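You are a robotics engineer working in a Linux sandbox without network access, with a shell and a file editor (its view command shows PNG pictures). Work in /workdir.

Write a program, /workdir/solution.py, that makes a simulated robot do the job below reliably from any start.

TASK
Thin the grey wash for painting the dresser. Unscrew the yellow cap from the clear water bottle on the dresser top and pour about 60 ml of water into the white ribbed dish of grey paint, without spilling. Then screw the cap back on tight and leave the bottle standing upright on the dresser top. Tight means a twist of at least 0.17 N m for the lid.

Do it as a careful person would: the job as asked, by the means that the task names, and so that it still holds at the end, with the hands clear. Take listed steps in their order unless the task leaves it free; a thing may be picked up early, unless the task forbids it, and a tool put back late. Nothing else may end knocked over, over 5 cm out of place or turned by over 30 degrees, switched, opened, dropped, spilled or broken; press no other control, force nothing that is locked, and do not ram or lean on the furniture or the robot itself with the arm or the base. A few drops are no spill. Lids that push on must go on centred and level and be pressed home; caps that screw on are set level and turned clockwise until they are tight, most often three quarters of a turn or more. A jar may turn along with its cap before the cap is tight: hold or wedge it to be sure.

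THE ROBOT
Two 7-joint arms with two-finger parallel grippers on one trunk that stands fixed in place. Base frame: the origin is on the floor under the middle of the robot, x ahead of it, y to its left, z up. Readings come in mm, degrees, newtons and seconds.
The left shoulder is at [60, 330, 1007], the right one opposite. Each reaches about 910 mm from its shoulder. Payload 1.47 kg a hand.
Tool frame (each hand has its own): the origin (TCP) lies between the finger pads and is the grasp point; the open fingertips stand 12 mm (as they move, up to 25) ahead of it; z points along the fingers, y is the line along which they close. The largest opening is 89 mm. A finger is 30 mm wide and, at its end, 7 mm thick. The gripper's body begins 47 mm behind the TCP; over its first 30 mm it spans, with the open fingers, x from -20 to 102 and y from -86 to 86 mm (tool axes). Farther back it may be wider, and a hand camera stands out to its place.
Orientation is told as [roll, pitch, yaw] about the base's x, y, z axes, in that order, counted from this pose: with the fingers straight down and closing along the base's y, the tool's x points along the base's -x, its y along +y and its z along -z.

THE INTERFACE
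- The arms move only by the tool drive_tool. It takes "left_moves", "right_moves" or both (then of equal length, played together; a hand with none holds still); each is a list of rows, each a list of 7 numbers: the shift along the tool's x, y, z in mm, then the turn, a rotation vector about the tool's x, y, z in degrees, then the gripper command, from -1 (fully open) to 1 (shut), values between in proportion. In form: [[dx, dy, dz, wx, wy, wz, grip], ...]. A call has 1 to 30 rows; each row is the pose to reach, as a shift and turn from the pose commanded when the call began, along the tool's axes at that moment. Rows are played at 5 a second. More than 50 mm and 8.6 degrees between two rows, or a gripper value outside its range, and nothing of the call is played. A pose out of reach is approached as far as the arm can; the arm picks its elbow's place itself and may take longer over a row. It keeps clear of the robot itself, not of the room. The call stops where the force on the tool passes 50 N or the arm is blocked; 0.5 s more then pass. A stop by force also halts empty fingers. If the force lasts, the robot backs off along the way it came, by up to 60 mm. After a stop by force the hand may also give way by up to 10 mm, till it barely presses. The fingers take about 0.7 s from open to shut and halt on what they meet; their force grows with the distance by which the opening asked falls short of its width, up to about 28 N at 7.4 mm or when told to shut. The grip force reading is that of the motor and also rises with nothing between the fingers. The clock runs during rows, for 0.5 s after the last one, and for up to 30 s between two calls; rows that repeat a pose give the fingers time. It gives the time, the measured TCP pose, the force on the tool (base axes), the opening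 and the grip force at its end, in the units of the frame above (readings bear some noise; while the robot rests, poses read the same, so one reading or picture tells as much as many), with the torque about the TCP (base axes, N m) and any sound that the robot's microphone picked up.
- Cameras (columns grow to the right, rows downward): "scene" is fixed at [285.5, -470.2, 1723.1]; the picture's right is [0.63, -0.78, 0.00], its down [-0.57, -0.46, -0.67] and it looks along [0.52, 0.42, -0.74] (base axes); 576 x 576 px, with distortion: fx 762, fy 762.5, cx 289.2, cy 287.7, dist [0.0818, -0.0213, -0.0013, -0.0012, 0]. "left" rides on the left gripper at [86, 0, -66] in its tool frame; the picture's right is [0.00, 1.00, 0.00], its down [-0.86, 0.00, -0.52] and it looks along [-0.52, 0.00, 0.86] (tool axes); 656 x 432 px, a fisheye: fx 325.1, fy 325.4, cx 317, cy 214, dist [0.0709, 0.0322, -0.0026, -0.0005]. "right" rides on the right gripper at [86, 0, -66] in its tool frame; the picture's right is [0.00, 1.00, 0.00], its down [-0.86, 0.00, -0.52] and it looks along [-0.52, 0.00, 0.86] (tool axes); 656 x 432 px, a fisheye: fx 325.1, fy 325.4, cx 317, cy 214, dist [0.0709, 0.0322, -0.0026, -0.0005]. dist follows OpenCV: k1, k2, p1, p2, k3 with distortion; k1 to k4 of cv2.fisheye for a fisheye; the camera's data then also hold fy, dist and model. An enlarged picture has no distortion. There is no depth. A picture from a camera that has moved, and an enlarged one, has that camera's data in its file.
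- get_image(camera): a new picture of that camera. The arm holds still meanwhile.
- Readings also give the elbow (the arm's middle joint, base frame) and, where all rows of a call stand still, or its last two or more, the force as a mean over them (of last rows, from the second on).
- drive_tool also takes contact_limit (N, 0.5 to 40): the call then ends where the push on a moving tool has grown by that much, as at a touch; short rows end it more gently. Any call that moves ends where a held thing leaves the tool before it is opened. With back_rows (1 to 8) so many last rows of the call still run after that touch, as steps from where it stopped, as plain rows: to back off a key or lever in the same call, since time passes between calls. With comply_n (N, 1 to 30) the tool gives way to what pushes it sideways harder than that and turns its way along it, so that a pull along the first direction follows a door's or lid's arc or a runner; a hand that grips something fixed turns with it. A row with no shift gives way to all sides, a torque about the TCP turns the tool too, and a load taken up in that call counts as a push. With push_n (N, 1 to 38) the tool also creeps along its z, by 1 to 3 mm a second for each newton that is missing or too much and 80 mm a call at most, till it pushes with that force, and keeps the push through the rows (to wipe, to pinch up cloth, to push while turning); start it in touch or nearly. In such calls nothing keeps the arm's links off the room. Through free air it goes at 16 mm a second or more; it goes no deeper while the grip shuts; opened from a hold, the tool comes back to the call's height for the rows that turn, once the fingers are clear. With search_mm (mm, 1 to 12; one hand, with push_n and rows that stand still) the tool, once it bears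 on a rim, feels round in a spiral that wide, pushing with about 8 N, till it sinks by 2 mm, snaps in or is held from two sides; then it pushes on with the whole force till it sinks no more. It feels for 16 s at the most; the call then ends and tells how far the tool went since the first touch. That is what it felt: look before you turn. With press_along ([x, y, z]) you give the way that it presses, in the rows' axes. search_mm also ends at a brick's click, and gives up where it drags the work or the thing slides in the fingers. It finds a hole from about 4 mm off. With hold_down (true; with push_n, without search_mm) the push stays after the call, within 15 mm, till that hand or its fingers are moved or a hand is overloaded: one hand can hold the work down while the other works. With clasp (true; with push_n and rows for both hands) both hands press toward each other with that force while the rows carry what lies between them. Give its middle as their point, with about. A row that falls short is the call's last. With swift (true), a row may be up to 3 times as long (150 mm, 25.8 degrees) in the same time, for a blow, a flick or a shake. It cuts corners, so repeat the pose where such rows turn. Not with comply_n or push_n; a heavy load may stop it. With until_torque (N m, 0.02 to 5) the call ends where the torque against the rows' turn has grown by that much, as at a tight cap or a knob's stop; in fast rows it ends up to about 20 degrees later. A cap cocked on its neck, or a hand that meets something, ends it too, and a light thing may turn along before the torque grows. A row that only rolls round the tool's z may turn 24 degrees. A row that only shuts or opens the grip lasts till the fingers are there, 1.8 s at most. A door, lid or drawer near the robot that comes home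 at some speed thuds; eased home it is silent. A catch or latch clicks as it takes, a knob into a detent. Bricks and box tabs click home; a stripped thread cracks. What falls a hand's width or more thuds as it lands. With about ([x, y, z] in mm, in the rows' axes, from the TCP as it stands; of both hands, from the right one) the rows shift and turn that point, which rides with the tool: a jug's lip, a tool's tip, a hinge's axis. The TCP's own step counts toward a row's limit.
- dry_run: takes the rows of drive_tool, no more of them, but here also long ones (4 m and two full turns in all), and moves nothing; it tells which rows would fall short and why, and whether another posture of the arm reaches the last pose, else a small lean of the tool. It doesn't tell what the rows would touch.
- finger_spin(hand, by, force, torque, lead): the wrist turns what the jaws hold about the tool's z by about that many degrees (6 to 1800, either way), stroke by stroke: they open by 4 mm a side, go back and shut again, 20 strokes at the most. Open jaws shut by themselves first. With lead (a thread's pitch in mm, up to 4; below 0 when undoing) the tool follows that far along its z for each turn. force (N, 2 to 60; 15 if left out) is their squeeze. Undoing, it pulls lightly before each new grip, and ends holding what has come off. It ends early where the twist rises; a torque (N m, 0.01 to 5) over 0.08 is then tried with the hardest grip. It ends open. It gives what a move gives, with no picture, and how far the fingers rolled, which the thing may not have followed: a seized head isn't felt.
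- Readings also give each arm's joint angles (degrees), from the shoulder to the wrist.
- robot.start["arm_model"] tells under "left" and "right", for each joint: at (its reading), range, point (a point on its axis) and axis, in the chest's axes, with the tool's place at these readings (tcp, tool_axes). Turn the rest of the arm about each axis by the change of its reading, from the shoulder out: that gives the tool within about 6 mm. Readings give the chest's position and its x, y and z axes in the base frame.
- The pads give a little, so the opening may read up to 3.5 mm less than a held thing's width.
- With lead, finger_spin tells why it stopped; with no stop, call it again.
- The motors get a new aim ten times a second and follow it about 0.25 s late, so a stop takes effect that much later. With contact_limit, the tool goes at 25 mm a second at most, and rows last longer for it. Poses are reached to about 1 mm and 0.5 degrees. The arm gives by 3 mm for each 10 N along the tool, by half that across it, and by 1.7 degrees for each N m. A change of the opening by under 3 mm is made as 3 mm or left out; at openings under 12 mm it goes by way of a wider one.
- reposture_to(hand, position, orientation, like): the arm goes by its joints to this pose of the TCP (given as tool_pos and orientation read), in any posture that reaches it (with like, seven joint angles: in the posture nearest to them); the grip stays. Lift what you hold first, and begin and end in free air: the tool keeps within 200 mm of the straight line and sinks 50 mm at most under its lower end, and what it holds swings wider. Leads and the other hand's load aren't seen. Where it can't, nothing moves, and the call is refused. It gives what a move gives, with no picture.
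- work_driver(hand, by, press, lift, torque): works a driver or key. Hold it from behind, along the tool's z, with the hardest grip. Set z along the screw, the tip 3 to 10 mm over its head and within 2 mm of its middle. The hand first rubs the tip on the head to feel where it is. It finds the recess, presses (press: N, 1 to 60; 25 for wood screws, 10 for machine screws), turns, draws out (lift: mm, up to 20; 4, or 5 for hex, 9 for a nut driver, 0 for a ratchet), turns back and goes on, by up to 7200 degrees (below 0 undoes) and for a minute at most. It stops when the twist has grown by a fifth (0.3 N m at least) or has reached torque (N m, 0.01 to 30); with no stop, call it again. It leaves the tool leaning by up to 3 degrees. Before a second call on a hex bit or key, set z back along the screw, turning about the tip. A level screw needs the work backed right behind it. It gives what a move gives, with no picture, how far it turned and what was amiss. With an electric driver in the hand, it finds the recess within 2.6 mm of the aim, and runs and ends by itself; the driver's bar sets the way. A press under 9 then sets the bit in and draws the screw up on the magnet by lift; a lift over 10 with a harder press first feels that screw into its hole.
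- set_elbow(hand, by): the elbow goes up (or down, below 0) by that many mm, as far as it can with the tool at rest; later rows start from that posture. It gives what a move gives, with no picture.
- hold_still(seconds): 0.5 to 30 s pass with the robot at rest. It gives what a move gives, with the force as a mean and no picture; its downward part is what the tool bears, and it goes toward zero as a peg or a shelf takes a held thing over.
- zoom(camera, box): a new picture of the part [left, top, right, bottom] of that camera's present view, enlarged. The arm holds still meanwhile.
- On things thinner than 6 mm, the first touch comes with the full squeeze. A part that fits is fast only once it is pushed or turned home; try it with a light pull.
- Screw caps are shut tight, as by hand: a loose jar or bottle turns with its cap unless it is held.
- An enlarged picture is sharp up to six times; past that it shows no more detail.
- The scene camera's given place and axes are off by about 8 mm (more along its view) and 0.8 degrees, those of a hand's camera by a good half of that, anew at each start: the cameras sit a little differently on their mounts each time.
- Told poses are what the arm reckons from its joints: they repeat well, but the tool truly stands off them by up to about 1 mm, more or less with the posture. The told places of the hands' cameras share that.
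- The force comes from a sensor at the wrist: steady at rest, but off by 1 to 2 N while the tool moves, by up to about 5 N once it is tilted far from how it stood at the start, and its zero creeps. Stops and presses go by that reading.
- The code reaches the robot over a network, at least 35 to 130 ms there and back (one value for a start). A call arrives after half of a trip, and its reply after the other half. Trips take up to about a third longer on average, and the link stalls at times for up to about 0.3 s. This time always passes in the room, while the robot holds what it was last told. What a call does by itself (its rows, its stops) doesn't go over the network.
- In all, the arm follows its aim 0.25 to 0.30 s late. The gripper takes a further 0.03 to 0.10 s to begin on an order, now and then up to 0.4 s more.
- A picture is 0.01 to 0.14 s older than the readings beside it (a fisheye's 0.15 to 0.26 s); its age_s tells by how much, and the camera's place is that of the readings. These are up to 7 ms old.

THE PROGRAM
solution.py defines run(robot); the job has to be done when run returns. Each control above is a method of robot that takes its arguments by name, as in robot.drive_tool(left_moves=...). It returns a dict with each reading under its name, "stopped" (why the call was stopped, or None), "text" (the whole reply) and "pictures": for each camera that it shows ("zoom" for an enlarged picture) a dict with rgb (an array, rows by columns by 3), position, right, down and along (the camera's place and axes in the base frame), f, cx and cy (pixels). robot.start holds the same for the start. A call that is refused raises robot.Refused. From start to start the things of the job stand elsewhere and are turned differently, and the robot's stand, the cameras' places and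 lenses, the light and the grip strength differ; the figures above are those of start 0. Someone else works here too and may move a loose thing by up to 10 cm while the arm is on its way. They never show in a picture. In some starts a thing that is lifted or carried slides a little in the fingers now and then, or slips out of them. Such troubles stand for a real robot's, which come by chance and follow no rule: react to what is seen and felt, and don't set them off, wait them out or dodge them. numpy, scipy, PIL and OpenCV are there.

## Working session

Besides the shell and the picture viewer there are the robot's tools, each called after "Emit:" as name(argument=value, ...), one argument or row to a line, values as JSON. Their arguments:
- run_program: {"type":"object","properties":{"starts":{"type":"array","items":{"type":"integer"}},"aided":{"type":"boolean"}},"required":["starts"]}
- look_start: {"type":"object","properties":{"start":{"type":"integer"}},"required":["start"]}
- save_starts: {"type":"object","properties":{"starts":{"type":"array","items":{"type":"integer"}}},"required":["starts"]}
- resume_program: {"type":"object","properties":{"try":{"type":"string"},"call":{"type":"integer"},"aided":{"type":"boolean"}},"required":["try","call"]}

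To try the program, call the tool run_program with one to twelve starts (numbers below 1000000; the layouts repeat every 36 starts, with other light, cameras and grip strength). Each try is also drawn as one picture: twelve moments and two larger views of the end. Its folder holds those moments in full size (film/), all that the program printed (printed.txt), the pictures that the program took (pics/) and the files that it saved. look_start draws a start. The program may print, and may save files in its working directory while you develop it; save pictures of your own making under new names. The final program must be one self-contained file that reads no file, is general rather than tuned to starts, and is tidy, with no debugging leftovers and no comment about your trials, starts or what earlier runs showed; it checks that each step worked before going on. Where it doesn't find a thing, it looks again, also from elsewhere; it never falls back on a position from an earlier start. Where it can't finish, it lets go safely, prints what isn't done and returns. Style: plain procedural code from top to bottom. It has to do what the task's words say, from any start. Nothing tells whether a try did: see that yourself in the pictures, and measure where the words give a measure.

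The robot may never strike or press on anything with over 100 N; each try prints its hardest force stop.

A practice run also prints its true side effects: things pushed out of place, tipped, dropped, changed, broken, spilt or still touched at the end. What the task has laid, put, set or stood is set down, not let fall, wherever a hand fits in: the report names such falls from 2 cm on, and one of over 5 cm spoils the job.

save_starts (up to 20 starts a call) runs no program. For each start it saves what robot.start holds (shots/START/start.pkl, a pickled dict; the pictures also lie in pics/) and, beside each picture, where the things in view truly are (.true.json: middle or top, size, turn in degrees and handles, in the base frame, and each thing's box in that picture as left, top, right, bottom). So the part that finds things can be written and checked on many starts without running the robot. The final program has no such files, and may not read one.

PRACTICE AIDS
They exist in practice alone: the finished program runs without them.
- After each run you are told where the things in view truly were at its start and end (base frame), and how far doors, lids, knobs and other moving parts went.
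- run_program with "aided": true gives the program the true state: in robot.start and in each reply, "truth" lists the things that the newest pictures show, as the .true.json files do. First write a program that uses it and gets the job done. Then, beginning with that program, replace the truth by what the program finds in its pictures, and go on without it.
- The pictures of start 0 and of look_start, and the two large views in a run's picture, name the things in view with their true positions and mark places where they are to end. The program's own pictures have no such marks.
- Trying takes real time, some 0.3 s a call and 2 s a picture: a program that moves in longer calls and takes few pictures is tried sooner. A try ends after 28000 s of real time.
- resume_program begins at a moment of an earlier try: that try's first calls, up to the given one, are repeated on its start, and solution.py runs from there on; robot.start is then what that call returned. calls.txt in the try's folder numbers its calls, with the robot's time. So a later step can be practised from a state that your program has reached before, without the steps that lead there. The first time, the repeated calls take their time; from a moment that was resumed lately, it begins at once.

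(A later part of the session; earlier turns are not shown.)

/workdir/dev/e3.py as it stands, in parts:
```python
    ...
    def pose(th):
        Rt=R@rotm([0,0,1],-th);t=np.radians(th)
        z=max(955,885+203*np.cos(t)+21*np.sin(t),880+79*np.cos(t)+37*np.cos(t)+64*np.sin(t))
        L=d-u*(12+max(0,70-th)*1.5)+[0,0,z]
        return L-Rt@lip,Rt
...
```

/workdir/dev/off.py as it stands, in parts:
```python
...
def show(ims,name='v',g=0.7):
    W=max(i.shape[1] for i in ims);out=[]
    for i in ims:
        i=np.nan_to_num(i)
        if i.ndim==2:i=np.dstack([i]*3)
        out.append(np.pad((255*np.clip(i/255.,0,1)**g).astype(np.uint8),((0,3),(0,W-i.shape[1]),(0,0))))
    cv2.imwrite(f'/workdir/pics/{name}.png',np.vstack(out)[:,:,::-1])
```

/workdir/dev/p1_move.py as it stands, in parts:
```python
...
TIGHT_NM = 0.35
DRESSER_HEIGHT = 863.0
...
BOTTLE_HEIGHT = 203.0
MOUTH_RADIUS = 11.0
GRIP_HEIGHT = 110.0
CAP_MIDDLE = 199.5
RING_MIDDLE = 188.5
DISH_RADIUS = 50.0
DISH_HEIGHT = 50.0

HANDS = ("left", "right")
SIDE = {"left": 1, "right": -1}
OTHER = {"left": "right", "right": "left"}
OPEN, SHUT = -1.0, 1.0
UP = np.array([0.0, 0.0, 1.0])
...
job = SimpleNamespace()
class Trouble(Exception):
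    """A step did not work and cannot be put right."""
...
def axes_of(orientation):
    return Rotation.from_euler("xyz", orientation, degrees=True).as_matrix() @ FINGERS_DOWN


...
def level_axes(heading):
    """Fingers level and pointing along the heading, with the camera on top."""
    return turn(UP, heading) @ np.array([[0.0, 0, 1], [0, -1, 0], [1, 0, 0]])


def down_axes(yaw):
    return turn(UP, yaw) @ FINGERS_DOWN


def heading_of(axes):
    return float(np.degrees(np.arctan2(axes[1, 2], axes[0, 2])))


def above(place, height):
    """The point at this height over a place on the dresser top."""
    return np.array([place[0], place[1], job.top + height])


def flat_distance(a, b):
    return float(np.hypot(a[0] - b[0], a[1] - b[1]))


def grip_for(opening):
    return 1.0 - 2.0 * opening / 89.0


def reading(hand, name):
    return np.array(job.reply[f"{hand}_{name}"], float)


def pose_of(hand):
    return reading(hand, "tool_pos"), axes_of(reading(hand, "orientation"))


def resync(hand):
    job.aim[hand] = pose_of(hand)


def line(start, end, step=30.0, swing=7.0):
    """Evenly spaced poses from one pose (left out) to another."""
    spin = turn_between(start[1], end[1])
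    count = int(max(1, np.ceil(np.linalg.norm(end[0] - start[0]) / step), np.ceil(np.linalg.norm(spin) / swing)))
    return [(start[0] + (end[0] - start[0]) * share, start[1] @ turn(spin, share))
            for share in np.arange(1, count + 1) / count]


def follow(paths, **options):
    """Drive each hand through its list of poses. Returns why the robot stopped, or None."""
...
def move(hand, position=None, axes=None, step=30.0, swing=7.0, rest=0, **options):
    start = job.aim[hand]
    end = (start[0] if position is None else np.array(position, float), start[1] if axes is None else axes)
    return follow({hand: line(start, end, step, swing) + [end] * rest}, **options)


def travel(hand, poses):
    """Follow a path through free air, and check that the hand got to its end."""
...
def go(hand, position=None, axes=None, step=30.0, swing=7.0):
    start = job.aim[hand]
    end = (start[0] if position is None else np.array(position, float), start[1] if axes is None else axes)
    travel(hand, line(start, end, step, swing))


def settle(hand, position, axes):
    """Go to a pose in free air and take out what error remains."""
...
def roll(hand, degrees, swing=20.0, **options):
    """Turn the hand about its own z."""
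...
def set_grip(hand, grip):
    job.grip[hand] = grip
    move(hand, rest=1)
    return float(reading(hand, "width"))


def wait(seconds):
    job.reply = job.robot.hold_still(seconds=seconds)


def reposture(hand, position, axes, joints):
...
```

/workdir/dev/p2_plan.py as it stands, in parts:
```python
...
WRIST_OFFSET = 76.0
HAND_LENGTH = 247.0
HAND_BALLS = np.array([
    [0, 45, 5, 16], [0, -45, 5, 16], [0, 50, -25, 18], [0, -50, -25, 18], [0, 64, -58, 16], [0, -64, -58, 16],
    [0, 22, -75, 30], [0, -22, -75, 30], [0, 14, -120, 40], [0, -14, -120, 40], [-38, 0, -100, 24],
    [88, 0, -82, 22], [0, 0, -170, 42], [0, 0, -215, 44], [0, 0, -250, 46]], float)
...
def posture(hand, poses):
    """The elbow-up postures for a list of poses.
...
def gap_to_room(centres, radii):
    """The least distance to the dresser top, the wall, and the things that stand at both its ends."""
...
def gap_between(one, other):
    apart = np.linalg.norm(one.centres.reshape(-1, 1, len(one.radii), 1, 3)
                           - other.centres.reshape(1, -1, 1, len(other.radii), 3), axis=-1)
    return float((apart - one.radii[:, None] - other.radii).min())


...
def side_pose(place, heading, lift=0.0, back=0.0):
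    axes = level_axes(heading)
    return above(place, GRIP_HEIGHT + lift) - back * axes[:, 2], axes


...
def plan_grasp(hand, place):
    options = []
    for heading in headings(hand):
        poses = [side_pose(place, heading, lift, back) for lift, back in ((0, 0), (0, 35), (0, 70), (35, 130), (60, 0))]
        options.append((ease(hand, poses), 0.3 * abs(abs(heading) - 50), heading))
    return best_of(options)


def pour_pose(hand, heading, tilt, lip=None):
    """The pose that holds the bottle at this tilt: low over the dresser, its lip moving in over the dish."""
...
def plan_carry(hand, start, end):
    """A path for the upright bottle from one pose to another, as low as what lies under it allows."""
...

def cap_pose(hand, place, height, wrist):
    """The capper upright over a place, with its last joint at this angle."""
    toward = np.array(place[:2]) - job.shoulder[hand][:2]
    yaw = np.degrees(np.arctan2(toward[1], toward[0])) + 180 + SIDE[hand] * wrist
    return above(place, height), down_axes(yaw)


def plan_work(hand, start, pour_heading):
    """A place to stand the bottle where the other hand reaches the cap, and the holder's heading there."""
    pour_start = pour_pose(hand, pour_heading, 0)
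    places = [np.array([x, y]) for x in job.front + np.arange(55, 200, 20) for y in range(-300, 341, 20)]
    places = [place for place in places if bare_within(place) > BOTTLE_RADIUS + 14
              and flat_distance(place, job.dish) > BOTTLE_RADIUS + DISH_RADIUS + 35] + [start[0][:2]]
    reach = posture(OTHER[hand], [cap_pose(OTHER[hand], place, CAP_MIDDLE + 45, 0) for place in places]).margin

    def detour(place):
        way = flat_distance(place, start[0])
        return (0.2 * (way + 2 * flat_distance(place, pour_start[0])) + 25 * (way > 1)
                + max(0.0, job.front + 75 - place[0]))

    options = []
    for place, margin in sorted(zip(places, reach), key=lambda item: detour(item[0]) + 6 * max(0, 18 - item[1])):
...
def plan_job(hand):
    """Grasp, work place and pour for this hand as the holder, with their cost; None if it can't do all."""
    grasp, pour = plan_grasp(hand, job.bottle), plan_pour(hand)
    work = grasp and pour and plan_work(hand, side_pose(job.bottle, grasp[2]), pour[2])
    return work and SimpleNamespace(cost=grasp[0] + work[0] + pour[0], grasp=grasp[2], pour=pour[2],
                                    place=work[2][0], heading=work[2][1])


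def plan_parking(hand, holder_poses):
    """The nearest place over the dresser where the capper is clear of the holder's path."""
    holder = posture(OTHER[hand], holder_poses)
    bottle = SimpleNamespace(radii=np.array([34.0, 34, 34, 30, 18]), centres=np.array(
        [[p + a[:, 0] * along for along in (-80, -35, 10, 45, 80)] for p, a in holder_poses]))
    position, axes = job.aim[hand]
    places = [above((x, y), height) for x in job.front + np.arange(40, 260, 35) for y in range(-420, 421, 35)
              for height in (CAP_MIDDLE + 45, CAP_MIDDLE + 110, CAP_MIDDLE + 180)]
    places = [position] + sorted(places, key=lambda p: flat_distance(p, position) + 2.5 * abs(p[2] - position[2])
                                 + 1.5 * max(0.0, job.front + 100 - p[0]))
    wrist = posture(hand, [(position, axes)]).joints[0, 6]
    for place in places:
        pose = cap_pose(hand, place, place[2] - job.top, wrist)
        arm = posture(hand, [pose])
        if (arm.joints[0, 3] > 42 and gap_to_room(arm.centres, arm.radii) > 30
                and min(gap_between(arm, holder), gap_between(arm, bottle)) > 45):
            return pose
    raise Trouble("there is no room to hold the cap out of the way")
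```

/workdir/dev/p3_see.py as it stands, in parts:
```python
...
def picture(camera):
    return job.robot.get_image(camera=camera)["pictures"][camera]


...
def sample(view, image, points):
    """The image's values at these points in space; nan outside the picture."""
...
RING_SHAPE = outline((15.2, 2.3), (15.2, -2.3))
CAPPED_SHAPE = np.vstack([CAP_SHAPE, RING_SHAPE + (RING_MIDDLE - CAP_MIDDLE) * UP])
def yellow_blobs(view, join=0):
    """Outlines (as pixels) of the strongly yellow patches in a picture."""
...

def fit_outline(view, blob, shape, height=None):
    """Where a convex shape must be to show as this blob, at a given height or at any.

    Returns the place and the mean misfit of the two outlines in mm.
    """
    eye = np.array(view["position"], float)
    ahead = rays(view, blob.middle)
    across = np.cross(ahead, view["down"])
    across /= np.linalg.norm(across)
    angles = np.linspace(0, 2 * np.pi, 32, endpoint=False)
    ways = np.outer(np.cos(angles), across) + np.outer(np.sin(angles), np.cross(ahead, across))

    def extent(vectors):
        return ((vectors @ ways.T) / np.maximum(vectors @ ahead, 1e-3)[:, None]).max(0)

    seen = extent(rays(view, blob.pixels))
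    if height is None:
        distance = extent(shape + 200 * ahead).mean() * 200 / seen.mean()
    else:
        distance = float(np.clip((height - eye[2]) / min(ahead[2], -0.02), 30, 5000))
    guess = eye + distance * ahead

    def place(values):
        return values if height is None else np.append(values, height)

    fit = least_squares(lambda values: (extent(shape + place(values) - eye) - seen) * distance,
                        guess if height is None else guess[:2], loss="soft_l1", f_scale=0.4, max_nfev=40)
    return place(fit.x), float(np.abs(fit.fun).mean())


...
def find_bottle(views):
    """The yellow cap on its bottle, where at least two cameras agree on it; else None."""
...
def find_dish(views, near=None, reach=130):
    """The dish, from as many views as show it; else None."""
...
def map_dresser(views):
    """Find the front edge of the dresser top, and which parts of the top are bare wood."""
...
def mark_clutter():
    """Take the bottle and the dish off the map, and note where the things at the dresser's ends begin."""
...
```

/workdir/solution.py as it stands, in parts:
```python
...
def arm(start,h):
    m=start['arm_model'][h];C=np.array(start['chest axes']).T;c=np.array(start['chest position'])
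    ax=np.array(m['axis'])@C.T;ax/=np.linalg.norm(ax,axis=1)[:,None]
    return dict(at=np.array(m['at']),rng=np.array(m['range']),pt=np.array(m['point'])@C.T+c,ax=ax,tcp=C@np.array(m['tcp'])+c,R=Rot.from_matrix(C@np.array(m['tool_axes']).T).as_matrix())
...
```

View /workdir/pics/v.png

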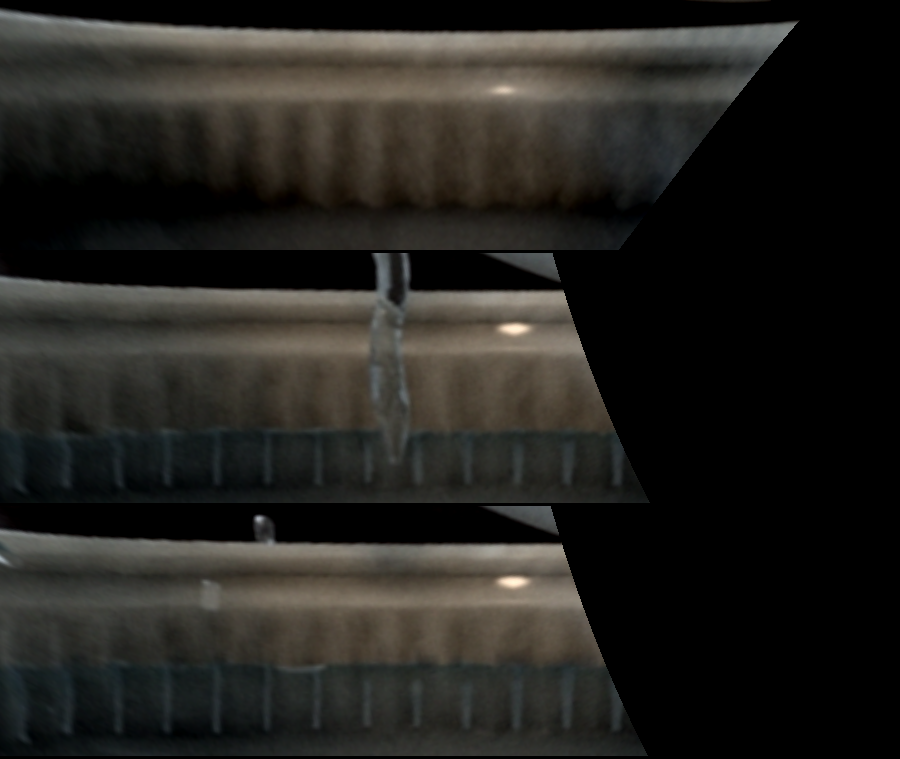

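```bash
cd /workdir/dev; python - <<'E'
s=open('p3_see.py').read()
s=s.replace('''def fit_outline(view, blob, shape, height=None):
    """Where a convex shape must be to show as this blob, at a given height or at any.
''','''def fit_outline(view, blob, shape, height=None, upper_half=False):
    """Where a convex shape must be to show as this blob, at a given height or at any.
''')
s=s.replace('''np.cross(ahead, across))

    def extent''','''np.cross(ahead, across))
    if upper_half:
        ways = ways[ways @ view["down"] < 0.1]

    def extent''')
s+='''def find_yellow(view, shape, near, reach, height=None, upper_half=False):
    """The place of a yellow part of this shape, within reach of where it is expected; else None."""
    fits = [fit_outline(view, blob, shape, height, upper_half) for blob in yellow_blobs(view, join=1)
            if not blob.cut and blob.area > 40]
    #D note("yellow", [(p - near, round(m, 2)) for p, m in fits if np.linalg.norm(p - near) < 2 * reach])
    fits = [(misfit, place) for place, misfit in fits if misfit < 2.0 and np.linalg.norm(place - near) < reach]
    return min(fits, key=lambda fit: fit[0])[1] if fits else None


def arc(view, centre, angles):
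    """Level unit vectors round the dish, counted from the side that is farthest from the camera."""
    away = centre - view["position"]
    angles = np.arctan2(away[1], away[0]) + np.radians(angles)
    return np.stack([np.cos(angles), np.sin(angles), 0 * angles], -1)


def fit_rim(view, centre, spans=(14, 5, 3)):
    """The middle of the dish's rim, from its far edge against the wood; None if that doesn't show."""
    bright = np.log(cv2.GaussianBlur(view["rgb"].min(2).astype(np.float32), (0, 0), 0.8) + 8)
    eye = np.array(view["position"], float)
    for span in spans:
        radii = DISH_RADIUS + np.arange(-span, span + 0.1, 0.25)
        points = centre + radii[None, :, None] * arc(view, centre, np.arange(-110, 111, 3))[:, None]
        values = sample(view, bright, points)
        drop = np.nan_to_num(values[:, :-4] - values[:, 4:])
        edge = drop.max(1) > 0.12
        if edge.sum() < 20:
            return None
        sights = points[np.arange(len(points)), drop.argmax(1) + 2][edge] - eye

        def misfit(middle):
            on_rim = eye + sights * (middle[2] - eye[2]) / sights[:, 2:] - middle
            return np.append(np.hypot(on_rim[:, 0], on_rim[:, 1]) - DISH_RADIUS,
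                             0.03 * (middle[2] - job.top - DISH_HEIGHT))

        fit = least_squares(misfit, centre, loss="cauchy", f_scale=0.4)
        centre = fit.x
    return centre if (np.abs(fit.fun) < 0.5).sum() > 20 else None


WALL_DEPTHS = np.arange(8.0, 40.0, 0.2)


def wall_strip(view, rim):
    """The far inner wall of the dish, unrolled: log colour by depth under the rim and by angle."""
    points = rim + DISH_INNER_RADIUS * arc(view, rim, np.arange(-70, 70.1, 0.5)) - WALL_DEPTHS[:, None, None] * UP
    return np.log(sample(view, view["rgb"], points) + 4)


def water_edge(strip):
    """The depth under the rim at which the wall turns darker and bluer, and how strongly it does."""
    tint = 1.7 * strip[..., 0] - 0.7 * strip[..., 2]
    tint = tint[:, np.isfinite(tint).all(0)]
    drop = np.median(ndimage.gaussian_filter(-tint, (2.5, 3), order=(1, 0)), 1) / 0.2
    drop[(WALL_DEPTHS < 14) | (WALL_DEPTHS > PAINT_DEPTH + 0.5)] = 0
    return float(WALL_DEPTHS[drop.argmax()]), float(drop.max())


'''
open('p3_see.py','w').write(s)
s=open('p1_move.py').read()
s=s.replace("DISH_HEIGHT = 50.0\n","DISH_HEIGHT = 50.0\nDISH_INNER_RADIUS = 44.0\nPAINT_DEPTH = 31.6\nTHREAD_LEAD = 3.0\n")
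open('p1_move.py','w').write(s)
s=open('p2_plan.py').read()
s=s.replace('''        poses = [side_pose(place, heading, lift, back) for lift, back in ((0, 0), (0, 35), (0, 70), (35, 130), (60, 0))]
''','''        poses = [side_pose(place, heading, lift, back) for lift, back in APPROACH + ((0, 0), (0, 60), (70, 0))]
''')
s=s.replace('''HAND_LENGTH = 247.0
''','''HAND_LENGTH = 247.0
APPROACH = ((185, 130), (30, 130), (30, 60), (30, 0))
HOVER = CAP_MIDDLE + 54
''')
s=s.replace('''def cap_pose(hand, place, height, wrist):
    """The capper upright over a place, with its last joint at this angle."""
    toward = np.array(place[:2]) - job.shoulder[hand][:2]
    yaw = np.degrees(np.arctan2(toward[1], toward[0])) + 180 + SIDE[hand] * wrist
    return above(place, height), down_axes(yaw)
''','''def bearing(start, end):
    return float(np.degrees(np.arctan2(end[1] - start[1], end[0] - start[0])))


def cap_pose(hand, place, height, spin):
    """The capper upright over a place, its wrist turned clockwise by spin from the middle of its range."""
    return above(place, height), down_axes(bearing(job.shoulder[hand], place) + 180 - spin)


def spin_of(hand):
    position, axes = job.aim[hand]
    return (bearing(job.shoulder[hand], position) - bearing((0, 0), axes[:, 0]) + 180) % 360 - 180
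''')
s=s.replace("cap_pose(OTHER[hand], place, CAP_MIDDLE + 45, 0)","cap_pose(OTHER[hand], place, HOVER, 0)")
i=s.index("    position, axes = job.aim[hand]\n    places = [above")
s=s[:i]+'''    position = job.aim[hand][0]
    places = [above((x, y), HOVER + rise) for x in job.front + np.arange(40, 260, 35) for y in range(-420, 421, 35)
              for rise in (0, 60, 130)]
    places = [position] + sorted(places, key=lambda p: flat_distance(p, position) + 2.5 * abs(p[2] - position[2])
                                 + 1.5 * max(0.0, job.front + 100 - p[0]))
    for place in places:
        facing_dish = (bearing(job.shoulder[hand], place) - bearing(job.dish, place) + 180) % 360 - 180
        spin = float(np.clip(facing_dish, -150, 150))
        arm = posture(hand, [cap_pose(hand, place, place[2] - job.top, spin)])
        if (arm.joints[0, 3] > 42 and gap_to_room(arm.centres, arm.radii) > 30
                and min(gap_between(arm, holder), gap_between(arm, bottle)) > 45):
            return place, spin
    raise Trouble("there is no room to hold the cap out of the way")


'''
open('p2_plan.py','w').write(s)
E
cat > p4_job.py <<'E'
# ---------------------------------------------------------------- taking the bottle

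def stage_pose(hand):
    return np.array([430.0, SIDE[hand] * 150, 1240.0]), level_axes(-SIDE[hand] * 55)


def change_posture(hand, pose):
    reposture(hand, *pose, posture(hand, [pose]).joints[0])


def survey():
    """Look over the dresser from above, from further places if need be, until bottle and dish are found."""
    for x, y, pitch in ((380, 170, -18), (440, 300, -12), (470, 130, 0)):
        poses = {hand: (np.array([x, SIDE[hand] * y, 1310.0]), axes_of([0, pitch, 0])) for hand in HANDS}
        for hand in HANDS:
            if job.aim[hand][1][2, 2] > -0.5:
                change_posture(hand, poses[hand])
        if follow({hand: line(job.aim[hand], poses[hand], step=40) for hand in HANDS}):
            raise Trouble("the hands were stopped on their way to look")
        views = [picture(camera) for camera in (*HANDS, "scene")]
        if x == 380:
            map_dresser(views[:2])
        job.bottle, job.dish = find_bottle(views), find_dish(views[:2])
        if job.bottle is not None and job.dish is not None:
            mark_clutter()
            return
    raise Trouble("the bottle or the dish is not to be seen")


def withdraw(hand):
    """Take the open hand away from the bottle: back, up, and home."""
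    position, axes = job.aim[hand]
    behind = min(0.0, float((job.bottle - position[:2]) @ axes[:2, 2]) - APPROACH[0][1])
    if position[2] < job.top + GRIP_HEIGHT + APPROACH[0][0] - 5:
        go(hand, above(position + 0.5 * behind * axes[:, 2], max(position[2] - job.top, GRIP_HEIGHT + 15)), step=20)
        go(hand, above(position + behind * axes[:, 2], GRIP_HEIGHT + 45))
        go(hand, above(job.aim[hand][0], GRIP_HEIGHT + APPROACH[0][0]))
    go(hand, *stage_pose(hand), step=40)


def approach(hand, heading):
    """Bring the open fingers round the bottle, looking at every stage. False if it has been moved."""
    planned = job.bottle
    change_posture(hand, stage_pose(hand))
    for lift, back in APPROACH:
        go(hand, *side_pose(job.bottle, heading, lift, back), step=40 if back > 100 else 20)
        cap = above(job.bottle, CAP_MIDDLE)
        seen = find_yellow(picture(hand), CAPPED_SHAPE, cap, 35, cap[2] if lift > 100 else None)
        if seen is None or flat_distance(seen, planned) > 35 or (back < 100 and flat_distance(seen, cap) > 11):
            return False
        job.bottle = seen[:2]
    go(hand, *side_pose(job.bottle, heading), step=15)
    return True


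def holds_bottle():
    return 54 < reading(job.holder, "width") < 66


def seat_bottle():
    """Let the standing bottle right itself between the fingers, and grip it at the proper height."""
    hand = job.holder
    set_grip(hand, grip_for(72))
    position, axes = job.aim[hand]
    go(hand, above(position, GRIP_HEIGHT), step=10)
    set_grip(hand, SHUT)
    job.bottle = position[:2]
    if not holds_bottle():
        raise Trouble("the bottle is not in the fingers")


def take_bottle():
    for _ in range(5):
        survey()
        plans = {hand: plan_job(hand) for hand in HANDS}
        able = [hand for hand in HANDS if plans[hand]]
        if not able:
            raise Trouble("neither hand can reach both the bottle and the dish")
        hand = min(able, key=lambda name: plans[name].cost)
        job.holder, job.capper, job.plan = hand, OTHER[hand], plans[hand]
        #D note("plan", hand, job.front, job.bottle, job.dish, job.plan)
        if approach(hand, job.plan.grasp):
            set_grip(hand, grip_for(66))
            if 54 < set_grip(hand, SHUT) < 66:
                seat_bottle()
                return
            set_grip(hand, OPEN)
        print("The bottle is not where it was; looking again.")
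        withdraw(hand)
    raise Trouble("the bottle could not be gripped")


def set_down():
    """Lower the upright bottle until the dresser takes it, and grip it afresh."""
    hand = job.holder
    position = job.aim[hand][0]
    if position[2] > job.top + GRIP_HEIGHT + 36:
        go(hand, above(position, GRIP_HEIGHT + 32), step=15)
    if not move(hand, above(position, GRIP_HEIGHT - 6), step=3, contact_limit=3.0):
        raise Trouble("the bottle did not touch the dresser")
    #D note("down at", job.aim[hand][0][2] - job.top - GRIP_HEIGHT, reading(hand, "width"))
    job.aim[hand] = (above(position, job.aim[hand][0][2] - job.top), level_axes(heading_of(job.aim[hand][1])))
    seat_bottle()


def carry(end):
    """Carry the upright bottle, low over the dresser, to above a pose."""
    hand = job.holder
    free, lift, poses = plan_carry(hand, job.aim[hand], end)
    #D note("carry", round(free), lift, len(poses))
    travel(hand, line(job.aim[hand], poses[0], step=10) + poses[1:])
    if not holds_bottle():
        raise Trouble("the bottle has slipped out of the fingers")


def check_dish(cameras):
    """Look whether the dish still stands where it did, and find it again if not. True if it was moved."""
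    views = []
    for camera in cameras:
        views.append(picture(camera))
        if find_dish(views[-1:], job.dish, 14) is not None:
            return False
    place = find_dish(views, job.dish)
    #D note("dish now", place, "was", job.dish)
    if place is None or flat_distance(place, job.dish) < 18:
        return False
    job.dish = place
    return True


def bring_to_work():
    """Stand the bottle where the other hand can reach its cap."""
    hand = job.holder
    if check_dish([job.capper, "scene"]):
        mark_clutter()
        job.plan = plan_job(hand) or job.plan
    if flat_distance(job.plan.place, job.bottle) > 20 or abs(job.plan.heading - job.plan.grasp) > 1:
        carry(side_pose(job.plan.place, job.plan.heading))
        set_down()
    job.work = job.aim[hand]


# ---------------------------------------------------------------- the cap

def fly(place, spin):
    """Take the upright capper to a place and wrist angle, never lower than where it starts or ends."""
    hand = job.capper
    start, first = job.aim[hand][0], spin_of(hand)
    height = max(start[2], place[2]) - job.top
    count = int(1 + max(flat_distance(start, place) / 25, abs(spin - first) / 7))
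    if flat_distance(start, place) < 1 and abs(spin - first) > 1:
        if roll(hand, spin - first):
            raise Trouble("the hand over the cap was stopped")
        count = 1
    poses = line(job.aim[hand], (above(start, height), job.aim[hand][1]))
    poses += [cap_pose(hand, start + (place - start) * share, height, first + (spin - first) * share)
              for share in np.arange(1, count + 1) / count]
    travel(hand, poses + line(poses[-1], (place, poses[-1][1])))


def centre_over(shape, height, spins, upper_half=False):
    """Put the capper's axis over the bottle's. Two views from opposite sides cancel the camera's offset."""
    hand = job.capper
    hover = above(job.bottle, HOVER)
    places = []
    for spin in spins:
        fly(hover, spin)
        wait(0.5)
        expected = above(job.bottle, height)
        places.append(find_yellow(picture(hand), shape, expected, 30, expected[2], upper_half))
        if places[-1] is None:
            raise Trouble("the neck of the bottle is not to be seen")
    job.neck = np.mean(places, 0)[:2]
    #D note("neck", job.neck, "half", (places[0] - places[1]) / 2, "from tcp", job.neck - job.bottle)
    settle(hand, above(job.neck, HOVER), job.aim[hand][1])


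def holds_cap():
    return 27 < reading(job.capper, "width") < 35


def uncap():
    hand = job.capper
    stage = cap_pose(hand, (400, SIDE[hand] * 200), 420, -55)
    change_posture(hand, stage)
    set_grip(hand, grip_for(50))
    centre_over(CAPPED_SHAPE, CAP_MIDDLE, (-55, 125))
    if move(hand, above(job.neck, CAP_MIDDLE + 4), step=10, contact_limit=8.0):
        raise Trouble("the fingers met the cap on their way down")
    set_grip(hand, SHUT)
    #D note("cap gripped", state(hand))
    if not holds_cap():
        raise Trouble("the cap is not between the fingers")
    job.tight_height = pose_of(hand)[0][2]
    job.reply = job.robot.finger_spin(hand=hand, by=-900, force=25, lead=-THREAD_LEAD)
    resync(hand)
    #D note("undone", state(hand), tail())
    if not holds_cap():
        raise Trouble("the cap did not come off")
    job.loose_height = job.aim[hand][0][2]
    if move(hand, above(job.neck, CAP_MIDDLE + 30), down_axes(bearing((0, 0), -job.aim[hand][1][:, 0])),
            step=4, contact_limit=6.0):
        raise Trouble("the cap still holds on to the bottle")
    go(hand, above(job.neck, HOVER))


def recap():
    hand = job.capper
    centre_over(RING_SHAPE, RING_MIDDLE, (30, -150), upper_half=True)
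    go(hand, np.append(job.neck, job.loose_height + 18), step=12)
    touched = move(hand, np.append(job.neck, job.tight_height - 3), step=2, contact_limit=3.0)
    #D note("touch", bool(touched), job.aim[hand][0][2] - job.tight_height, state(hand))
    for _ in range(3):
        job.reply = job.robot.finger_spin(hand=hand, by=720, force=25, torque=TIGHT_NM, lead=THREAD_LEAD)
        resync(hand)
        #D note("spun", job.aim[hand][0][2] - job.tight_height, state(hand), tail())
        break
    set_grip(hand, grip_for(55))
    go(hand, above(job.neck, HOVER), step=15)


# ---------------------------------------------------------------- pouring

def ring_in_hand():
    """Where the holder's camera sees the yellow ring on the neck, in the tool's axes."""
    position, axes = pose_of(job.holder)
    expected = position + (RING_MIDDLE - GRIP_HEIGHT) * axes[:, 0]
    ring = find_yellow(picture(job.holder), RING_SHAPE @ axes[:, [1, 2, 0]].T, expected, 40)
    if ring is None:
        raise Trouble("the neck of the bottle is not to be seen")
    return axes.T @ (ring - position)


def lip_in_hand():
    return ring_in_hand() + [BOTTLE_HEIGHT - RING_MIDDLE, -SIDE[job.holder] * MOUTH_RADIUS, 0]


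def tilt_to(tilt, lip, rate=4.0):
    """Turn the bottle to a tilt, by this many degrees a row."""
    hand = job.holder
    count = int(max(1, np.ceil(abs(tilt - job.tilt) / rate)))
    poses = [job.aim[hand]]
    for angle in np.linspace(job.tilt, tilt, count + 1)[1:]:
        poses += line(poses[-1], pour_pose(hand, job.plan.pour, angle, lip), step=25, swing=8)
    travel(hand, poses[1:])
    job.tilt = tilt


def pour():
    hand = job.holder
    start = pour_pose(hand, job.plan.pour, 0)
    path = plan_carry(hand, job.work, start)[2][::2] + [pour_pose(hand, job.plan.pour, tilt) for tilt in range(0, 100, 12)]
    fly(*plan_parking(job.capper, path))
    seated = lip_in_hand()
    #D note("lip", seated)
    check_dish([job.capper, "scene"])
    carry(start)
    lip = lip_in_hand()
    #D note("lip", lip)
    job.tilt = 0.0
    tilt_to(45, lip)
    view = picture(hand)
    place = find_dish([view], job.dish, 110)
    rim = fit_rim(view, above(job.dish if place is None else place, DISH_HEIGHT))
    #D note("dish", job.dish, place, rim, state(hand))
    job.dish = rim[:2]
    tilt_to(56, lip)
    for _ in range(45):
        view = picture(hand)
        rim = fit_rim(view, rim, (6, 3))
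        depth, strength = water_edge(wall_strip(view, rim))
        #D note("T", job.tilt, job.reply["clock"], round(depth, 1), round(strength, 2), rim, reading(hand, "force")[2])
        if strength > 0.12 and depth < PAINT_DEPTH - 8.5:
            break
        tilt_to(job.tilt + (1.5 if strength < 0.12 or depth > PAINT_DEPTH - 1.5 else 0.3), lip)
    tilt_to(job.tilt - 12, lip)
    #D wait(2); view = picture(hand); rim = fit_rim(view, rim); note("end", water_edge(wall_strip(view, rim)))
    tilt_to(0, lip)
    #D note("lip", lip_in_hand())
    carry(job.work)
    set_down()


# ---------------------------------------------------------------- the job

def run(robot):
    job.robot, job.reply, job.top = robot, robot.start, DRESSER_HEIGHT
    #D debug_start(robot)
    job.aim = {hand: pose_of(hand) for hand in HANDS}
    job.grip = {hand: OPEN for hand in HANDS}
    chest = np.array(robot.start["chest position"], float)
    job.shoulder = {hand: chest + [60, SIDE[hand] * 330, 0] for hand in HANDS}
    take_bottle()
    bring_to_work()
    uncap()
    pour()
    recap()
    fly(above((400, SIDE[job.capper] * 220), 420), spin_of(job.capper))
    set_grip(job.holder, OPEN)
    withdraw(job.holder)
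E
cat > dbg.py <<'E'


np.set_printoptions(precision=1, suppress=True, linewidth=220)
LOG = open("log.txt", "w")


def note(*a):
    print(f"[{job.reply.get('clock')}]", *a, file=LOG, flush=True)


def state(h):
    r = job.reply
    return f"p{np.array(r[h+'_tool_pos'])} o{np.array(r[h+'_orientation'])} F{r[h+'_force']} T{r[h+'_wrist_torque']} w{r[h+'_width']} q{np.round(r[h+'_joint angles']).astype(int)}"


def tail():
    return " | ".join(l for l in job.reply["text"].split("\n") if not l.startswith(("left_", "right_", "chest", "clock")) and "joints allow" not in l)


class Spy:
    def __init__(self, robot):
        self.robot, self.start, self.Refused, self.n = robot, robot.start, robot.Refused, 0

    def __getattr__(self, name):
        def call(**k):
            r = getattr(self.robot, name)(**k)
            self.n += 1
            if r.get("stopped"):
                note("  STOP", self.n, name, r["stopped"][:110])
            for l in r["text"].split("\n"):
                if "sound" in l.lower() or "short" in l.lower() or "heard" in l.lower():
                    note("  TEXT", self.n, l[:160])
            if name == "get_image":
                t = {x["name"]: x for x in r.get("truth") or []}
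                print("   pic", self.n, k["camera"], *[f"{n[:7]} {t[n]['centre']} t{t[n]['tilt']}" for n in ("water bottle", "lid", "paint dish") if n in t], file=LOG, flush=True)
            return r
        return call


def debug_start(robot):
    job.robot = Spy(robot)
E
cat > build.sh <<'E'
#!/bin/bash
# build.sh [final] [extra.py]
cd /workdir/dev
if [ "$1" = final ]; then cat p1_move.py p2_plan.py p3_see.py p4_job.py | grep -v '^ *#D ' > ../solution.py
else cat p1_move.py p2_plan.py p3_see.py p4_job.py dbg.py $2 | sed 's/#D //' > ../solution.py; fi
python -m py_compile ../solution.py; rm -rf ../__pycache__; wc -l ../solution.py
E
chmod +x build.sh; ./build.sh
```

```text
1074 ../solution.py
```

Emit:
run_program(
  starts=[28,23],
  aided=true,
)

```text
start 28: the program crashed; ended at 28 s after 23 calls; force stops 0; side effects: water is still touched; picture: runs/012_start28/film.png
truly, at the start (base frame, mm): water bottle middle [633.0, 247.0, 964.0], turned -144.0 degrees; paint dish middle [778.0, 52.0, 888.0], turned 65.0 degrees; lid middle [633.0, 247.0, 1063.0], turned -144.0 degrees
truly, at the end (base frame, mm): water bottle middle [634.0, 248.0, 965.0], turned -144.0 degrees; paint dish middle [778.0, 52.0, 888.0], turned 65.0 degrees; lid middle [634.0, 248.0, 1063.0], turned -144.0 degrees; dinner candle middle [790.0, 434.0, 1089.0], turned -90.0 degrees; wooden candle block middle [767.0, 500.0, 948.0], turned -71.0 degrees; dinner candle middle [743.0, 566.0, 1089.0], turned -90.0 degrees; long drawer middle [642.0, -50.0, 692.0], slid to 0.0 (shut 0.0, open 300.0); left small drawer middle [653.0, 574.0, 697.0], slid to 0.0 (shut 0.0, open 300.0)
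truly, parts that move: long drawer slides from 0 (shut) to 300 (open) mm: 0 at the start, 0 to 0 on the way, 0 at the end; left small drawer slides from 0 (shut) to 300 (open) mm: 0 at the start, 0 to 0 on the way, 0 at the end
Traceback (most recent call last):
  File "solution.py", line 1028, in run
    uncap()
    ~~~~~^^
  File "solution.py", line 920, in uncap
    centre_over(CAPPED_SHAPE, CAP_MIDDLE, (-55, 125))
    ~~~~~~~~~~~^^^^^^^^^^^^^^^^^^^^^^^^^^^^^^^^^^^^^^
  File "solution.py", line 900, in centre_over
    fly(hover, spin)
    ~~~^^^^^^^^^^^^^
  File "solution.py", line 891, in fly
    travel(hand, poses + line(poses[-1], (place, poses[-1][1])))
    ~~~~~~^^^^^^^^^^^^^^^^^^^^^^^^^^^^^^^^^^^^^^^^^^^^^^^^^^^^^^
  File "solution.py", line 143, in travel
    raise Trouble(f"the {hand} hand did not reach its place")
<run_path>.Trouble: the left hand did not reach its place

start 23: the program crashed; ended at 38 s after 28 calls; force stops 0; side effects: water is still touched; picture: runs/012_start23/film.png
truly, at the start (base frame, mm): water bottle middle [678.0, 35.0, 964.0], turned -87.0 degrees; paint dish middle [785.0, 72.0, 888.0], turned -175.0 degrees; lid middle [678.0, 35.0, 1063.0], turned -88.0 degrees
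truly, at the end (base frame, mm): water bottle middle [621.0, 134.0, 965.0], turned -72.0 degrees; paint dish middle [785.0, 72.0, 888.0], turned -175.0 degrees; lid middle [621.0, 134.0, 1063.0], turned -72.0 degrees; long drawer middle [692.0, 0.0, 692.0], slid to 0.0 (shut 0.0, open 300.0); dinner candle middle [840.0, 484.0, 1089.0], turned -90.0 degrees
truly, parts that move: long drawer slides from 0 (shut) to 300 (open) mm: 0 at the start, 0 to 0 on the way, 0 at the end; keepsake box lid turns from 0 (shut) to 100 (open) degrees: -0 at the start, -0 to -0 on the way, -0 at the end
Traceback (most recent call last):
  File "solution.py", line 1028, in run
    uncap()
    ~~~~~^^
  File "solution.py", line 920, in uncap
    centre_over(CAPPED_SHAPE, CAP_MIDDLE, (-55, 125))
    ~~~~~~~~~~~^^^^^^^^^^^^^^^^^^^^^^^^^^^^^^^^^^^^^^
  File "solution.py", line 900, in centre_over
    fly(hover, spin)
    ~~~^^^^^^^^^^^^^
  File "solution.py", line 891, in fly
    travel(hand, poses + line(poses[-1], (place, poses[-1][1])))
    ~~~~~~^^^^^^^^^^^^^^^^^^^^^^^^^^^^^^^^^^^^^^^^^^^^^^^^^^^^^^
  File "solution.py", line 143, in travel
    raise Trouble(f"the {hand} hand did not reach its place")
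<run_path>.Trouble: the left hand did not reach its place
```

```bash
cd /workdir; cat runs/012_start28/log.txt runs/012_start23/log.txt; tail -5 runs/012_start28/calls.txt | cut -c1-400; wc -l dev/p*.py
```

```text
   pic 2 left water b [633.0, 247.0, 964.0] t0 lid [633.0, 247.0, 1063.0] t0 paint d [778.0, 52.0, 888.0] t0
   pic 3 right water b [633.0, 247.0, 964.0] t0 lid [633.0, 247.0, 1063.0] t0 paint d [778.0, 52.0, 888.0] t0
   pic 4 scene water b [633.0, 247.0, 964.0] t0 lid [633.0, 247.0, 1063.0] t0 paint d [778.0, 52.0, 888.0] t0
[1.6] plan right 464.0 [630.5 251.2] [778.6  57.7] namespace(cost=122.86314841838578, grasp=65, pour=50, place=array([630.5, 251.2]), heading=65.0)
   pic 7 right water b [633.0, 247.0, 964.0] t0 lid [633.0, 247.0, 1063.0] t0 paint d [778.0, 52.0, 888.0] t0
[7.8] yellow [(array([ 7.1, -4.8,  0. ]), 0.43)]
   pic 9 right water b [633.0, 247.0, 964.0] t0 lid [633.0, 247.0, 1063.0] t0 paint d [778.0, 52.0, 888.0] t0
[9.2] yellow [(array([-1. ,  2.2,  3. ]), 0.2)]
   pic 11 right water b [633.0, 247.0, 964.0] t0 lid [633.0, 247.0, 1063.0] t0 paint d [778.0, 52.0, 888.0] t0
[10.7] yellow [(array([-1.9, -3.9,  2.4]), 0.17)]
   pic 13 right water b [633.0, 247.0, 964.0] t0 lid [633.0, 247.0, 1063.0] t0 paint d [778.0, 52.0, 888.0] t0
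[12.1] yellow [(array([-1.7, -0.6,  4.2]), 0.18)]
   pic 20 left water b [634.0, 248.0, 965.0] t0 lid [634.0, 248.0, 1063.0] t0 paint d [778.0, 52.0, 888.0] t0
[25.8]   TEXT 23 left hand out of reach, approached as far as the arm can: row 6 (row 6: the arm is stretched; short by 8.0 mm and 0.0 degrees)
   pic 2 left water b [678.0, 35.0, 964.0] t0 lid [678.0, 35.0, 1063.0] t0 paint d [785.0, 72.0, 888.0] t0
   pic 3 right water b [678.0, 35.0, 964.0] t0 lid [678.0, 35.0, 1063.0] t0 paint d [785.0, 72.0, 888.0] t0
   pic 4 scene water b [678.0, 35.0, 964.0] t0 lid [678.0, 35.0, 1063.0] t0 paint d [785.0, 72.0, 888.0] t0
[1.6] plan right 508.0 [680.6  30.1] [783.1  70.9] namespace(cost=np.float64(149.4650018652672), grasp=55, pour=50, place=array([623., 140.]), heading=70)
   pic 7 right water b [678.0, 35.0, 964.0] t0 lid [678.0, 35.0, 1063.0] t0 paint d [785.0, 72.0, 888.0] t0
[7.7] yellow [(array([-1.3,  8.1,  0. ]), 0.53)]
   pic 9 right water b [678.0, 35.0, 964.0] t0 lid [678.0, 35.0, 1063.0] t0 paint d [785.0, 72.0, 888.0] t0
[9.4] yellow [(array([ 7.6,  9.9, -7.1]), 0.16)]
   pic 11 right water b [678.0, 35.0, 964.0] t0 lid [678.0, 35.0, 1063.0] t0 paint d [785.0, 72.0, 888.0] t0
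[11.2] yellow [(array([-3.6, -4.5, -5.1]), 0.16)]
   pic 13 right water b [678.0, 35.0, 964.0] t0 lid [678.0, 35.0, 1063.0] t0 paint d [785.0, 72.0, 888.0] t0
[12.6] yellow [(array([-1.3, -1.4, -4.4]), 0.18)]
   pic 20 left water b [678.0, 36.0, 965.0] t0 lid [678.0, 36.0, 1063.0] t0 paint d [785.0, 72.0, 888.0] t0
[21.2] carry 23 15.0 10
[24.3]   STOP 22 drive_tool stopped in row 7 (right hand): the force on the tool changed by as much as was asked; the commanded pose now l
[26.4] down at 0.20000000000004547 60.0
[36.0]   TEXT 28 left hand out of reach, approached as far as the arm can: row 6 (row 6: the arm is stretched; short by 18.0 mm and 0.0 degrees)
19 19.9 s drive_tool
20 19.9 s get_image
21 24.5 s reposture_to
22 25.8 s drive_tool
23 27.8 s drive_tool
  196 dev/p1_move.py
  247 dev/p2_plan.py
  290 dev/p3_see.py
  300 dev/p4_job.py
 1033 total
```

View /workdir/runs/012_start28/film.png

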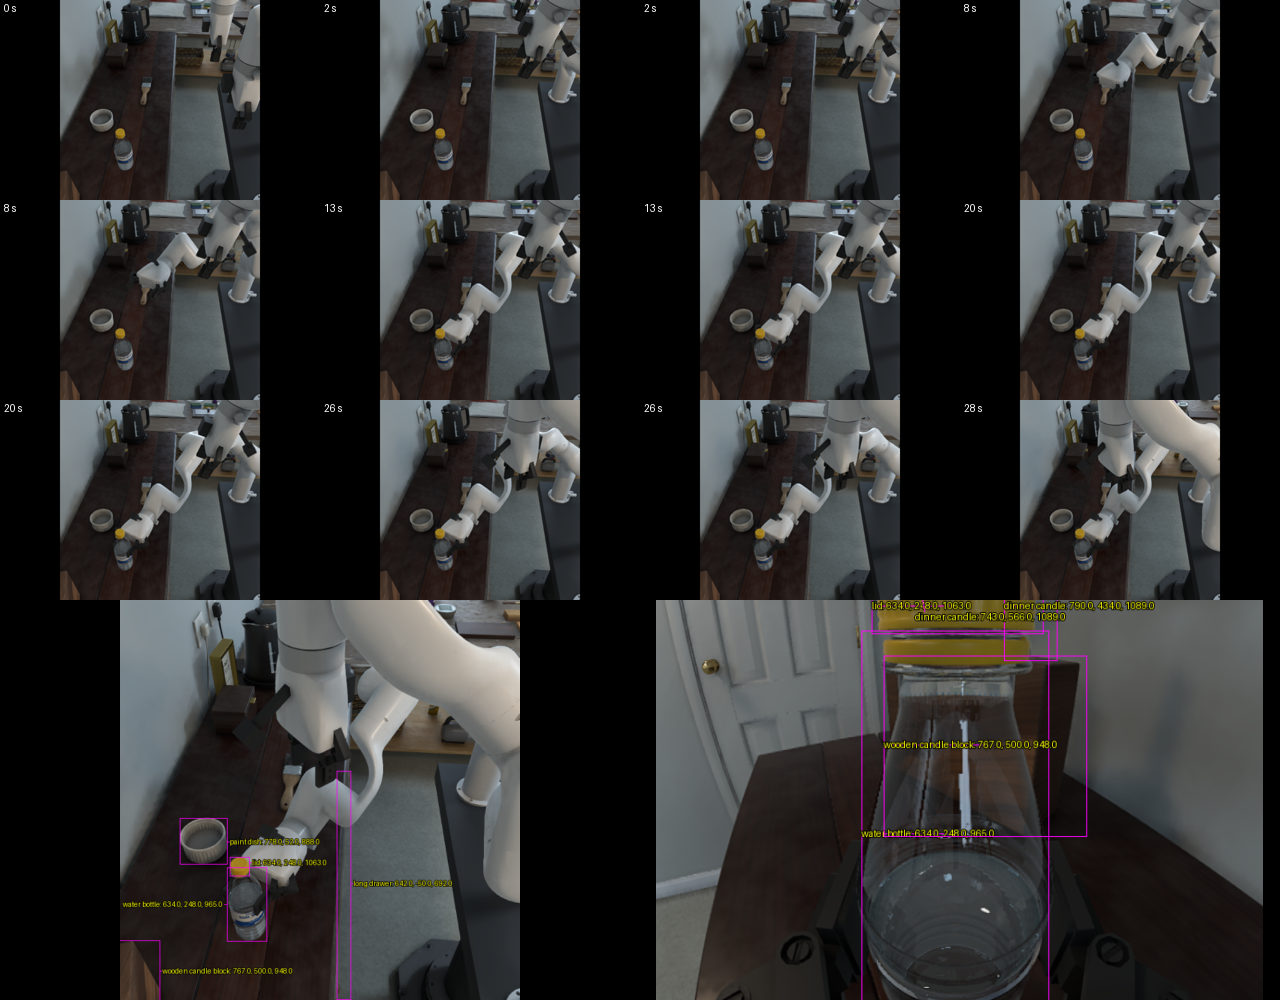

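```bash
cd /workdir/dev; python - <<'E'
s=open('p4_job.py').read()
i=s.index("def fly(");j=s.index("def centre_over")
s=s[:i]+'''def fly(place, spin):
    """Take the upright capper straight to a place and a wrist angle."""
    hand = job.capper
    start, first = job.aim[hand][0], spin_of(hand)
    count = int(1 + max(np.linalg.norm(place - start) / 25, abs(spin - first) / 7.5))
    points = np.linspace(start, place, count + 1)[1:]
    spins = np.linspace(first, spin, count + 1)[1:]
    for part in np.array_split(np.arange(count), 1 + int(abs(spin - first) / 160)):
        travel(hand, [cap_pose(hand, points[k], points[k, 2] - job.top, spins[k]) for k in part])


'''+s[j:]
s=s.replace("stage = cap_pose(hand, (400, SIDE[hand] * 200), 420, -55)","stage = cap_pose(hand, (400, SIDE[hand] * 200), 380, -55)")
s=s.replace("fly(above((400, SIDE[job.capper] * 220), 420)","fly(above((400, SIDE[job.capper] * 220), 380)")
open('p4_job.py','w').write(s)
E
./build.sh
```

```text
1069 ../solution.py
```

Emit:
run_program(
  starts=[28,23],
  aided=true,
)

```text
start 28: the program ran to its end; ended at 186 s after 172 calls; force stops 0; side effects: none; picture: runs/013_start28/film.png
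truly, at the start (base frame, mm): water bottle middle [633.0, 247.0, 964.0], turned -144.0 degrees; paint dish middle [778.0, 52.0, 888.0], turned 65.0 degrees; lid middle [633.0, 247.0, 1063.0], turned -144.0 degrees
truly, at the end (base frame, mm): water bottle middle [633.0, 247.0, 964.0], turned -143.0 degrees; paint dish middle [778.0, 52.0, 888.0], turned 65.0 degrees; lid middle [633.0, 247.0, 1063.0], turned -137.0 degrees; paint brush middle [610.0, -194.0, 871.0], turned -90.0 degrees
truly, parts that move: long drawer slides from 0 (shut) to 300 (open) mm: 0 at the start, 0 to 0 on the way, 0 at the end; left small drawer slides from 0 (shut) to 300 (open) mm: 0 at the start, 0 to 0 on the way, 0 at the end

start 23: the program ran to its end; ended at 185 s after 134 calls; force stops 0; side effects: none; picture: runs/013_start23/film.png
truly, at the start (base frame, mm): water bottle middle [678.0, 35.0, 964.0], turned -87.0 degrees; paint dish middle [785.0, 72.0, 888.0], turned -175.0 degrees; lid middle [678.0, 35.0, 1063.0], turned -88.0 degrees
truly, at the end (base frame, mm): water bottle middle [621.0, 134.0, 964.0], turned -72.0 degrees; paint dish middle [785.0, 72.0, 888.0], turned -175.0 degrees; lid middle [621.0, 134.0, 1063.0], turned -67.0 degrees
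truly, parts that move: long drawer slides from 0 (shut) to 300 (open) mm: 0 at the start, 0 to 0 on the way, 0 at the end; keepsake box lid turns from 0 (shut) to 100 (open) degrees: -0 at the start, -0 to -0 on the way, -0 at the end
```

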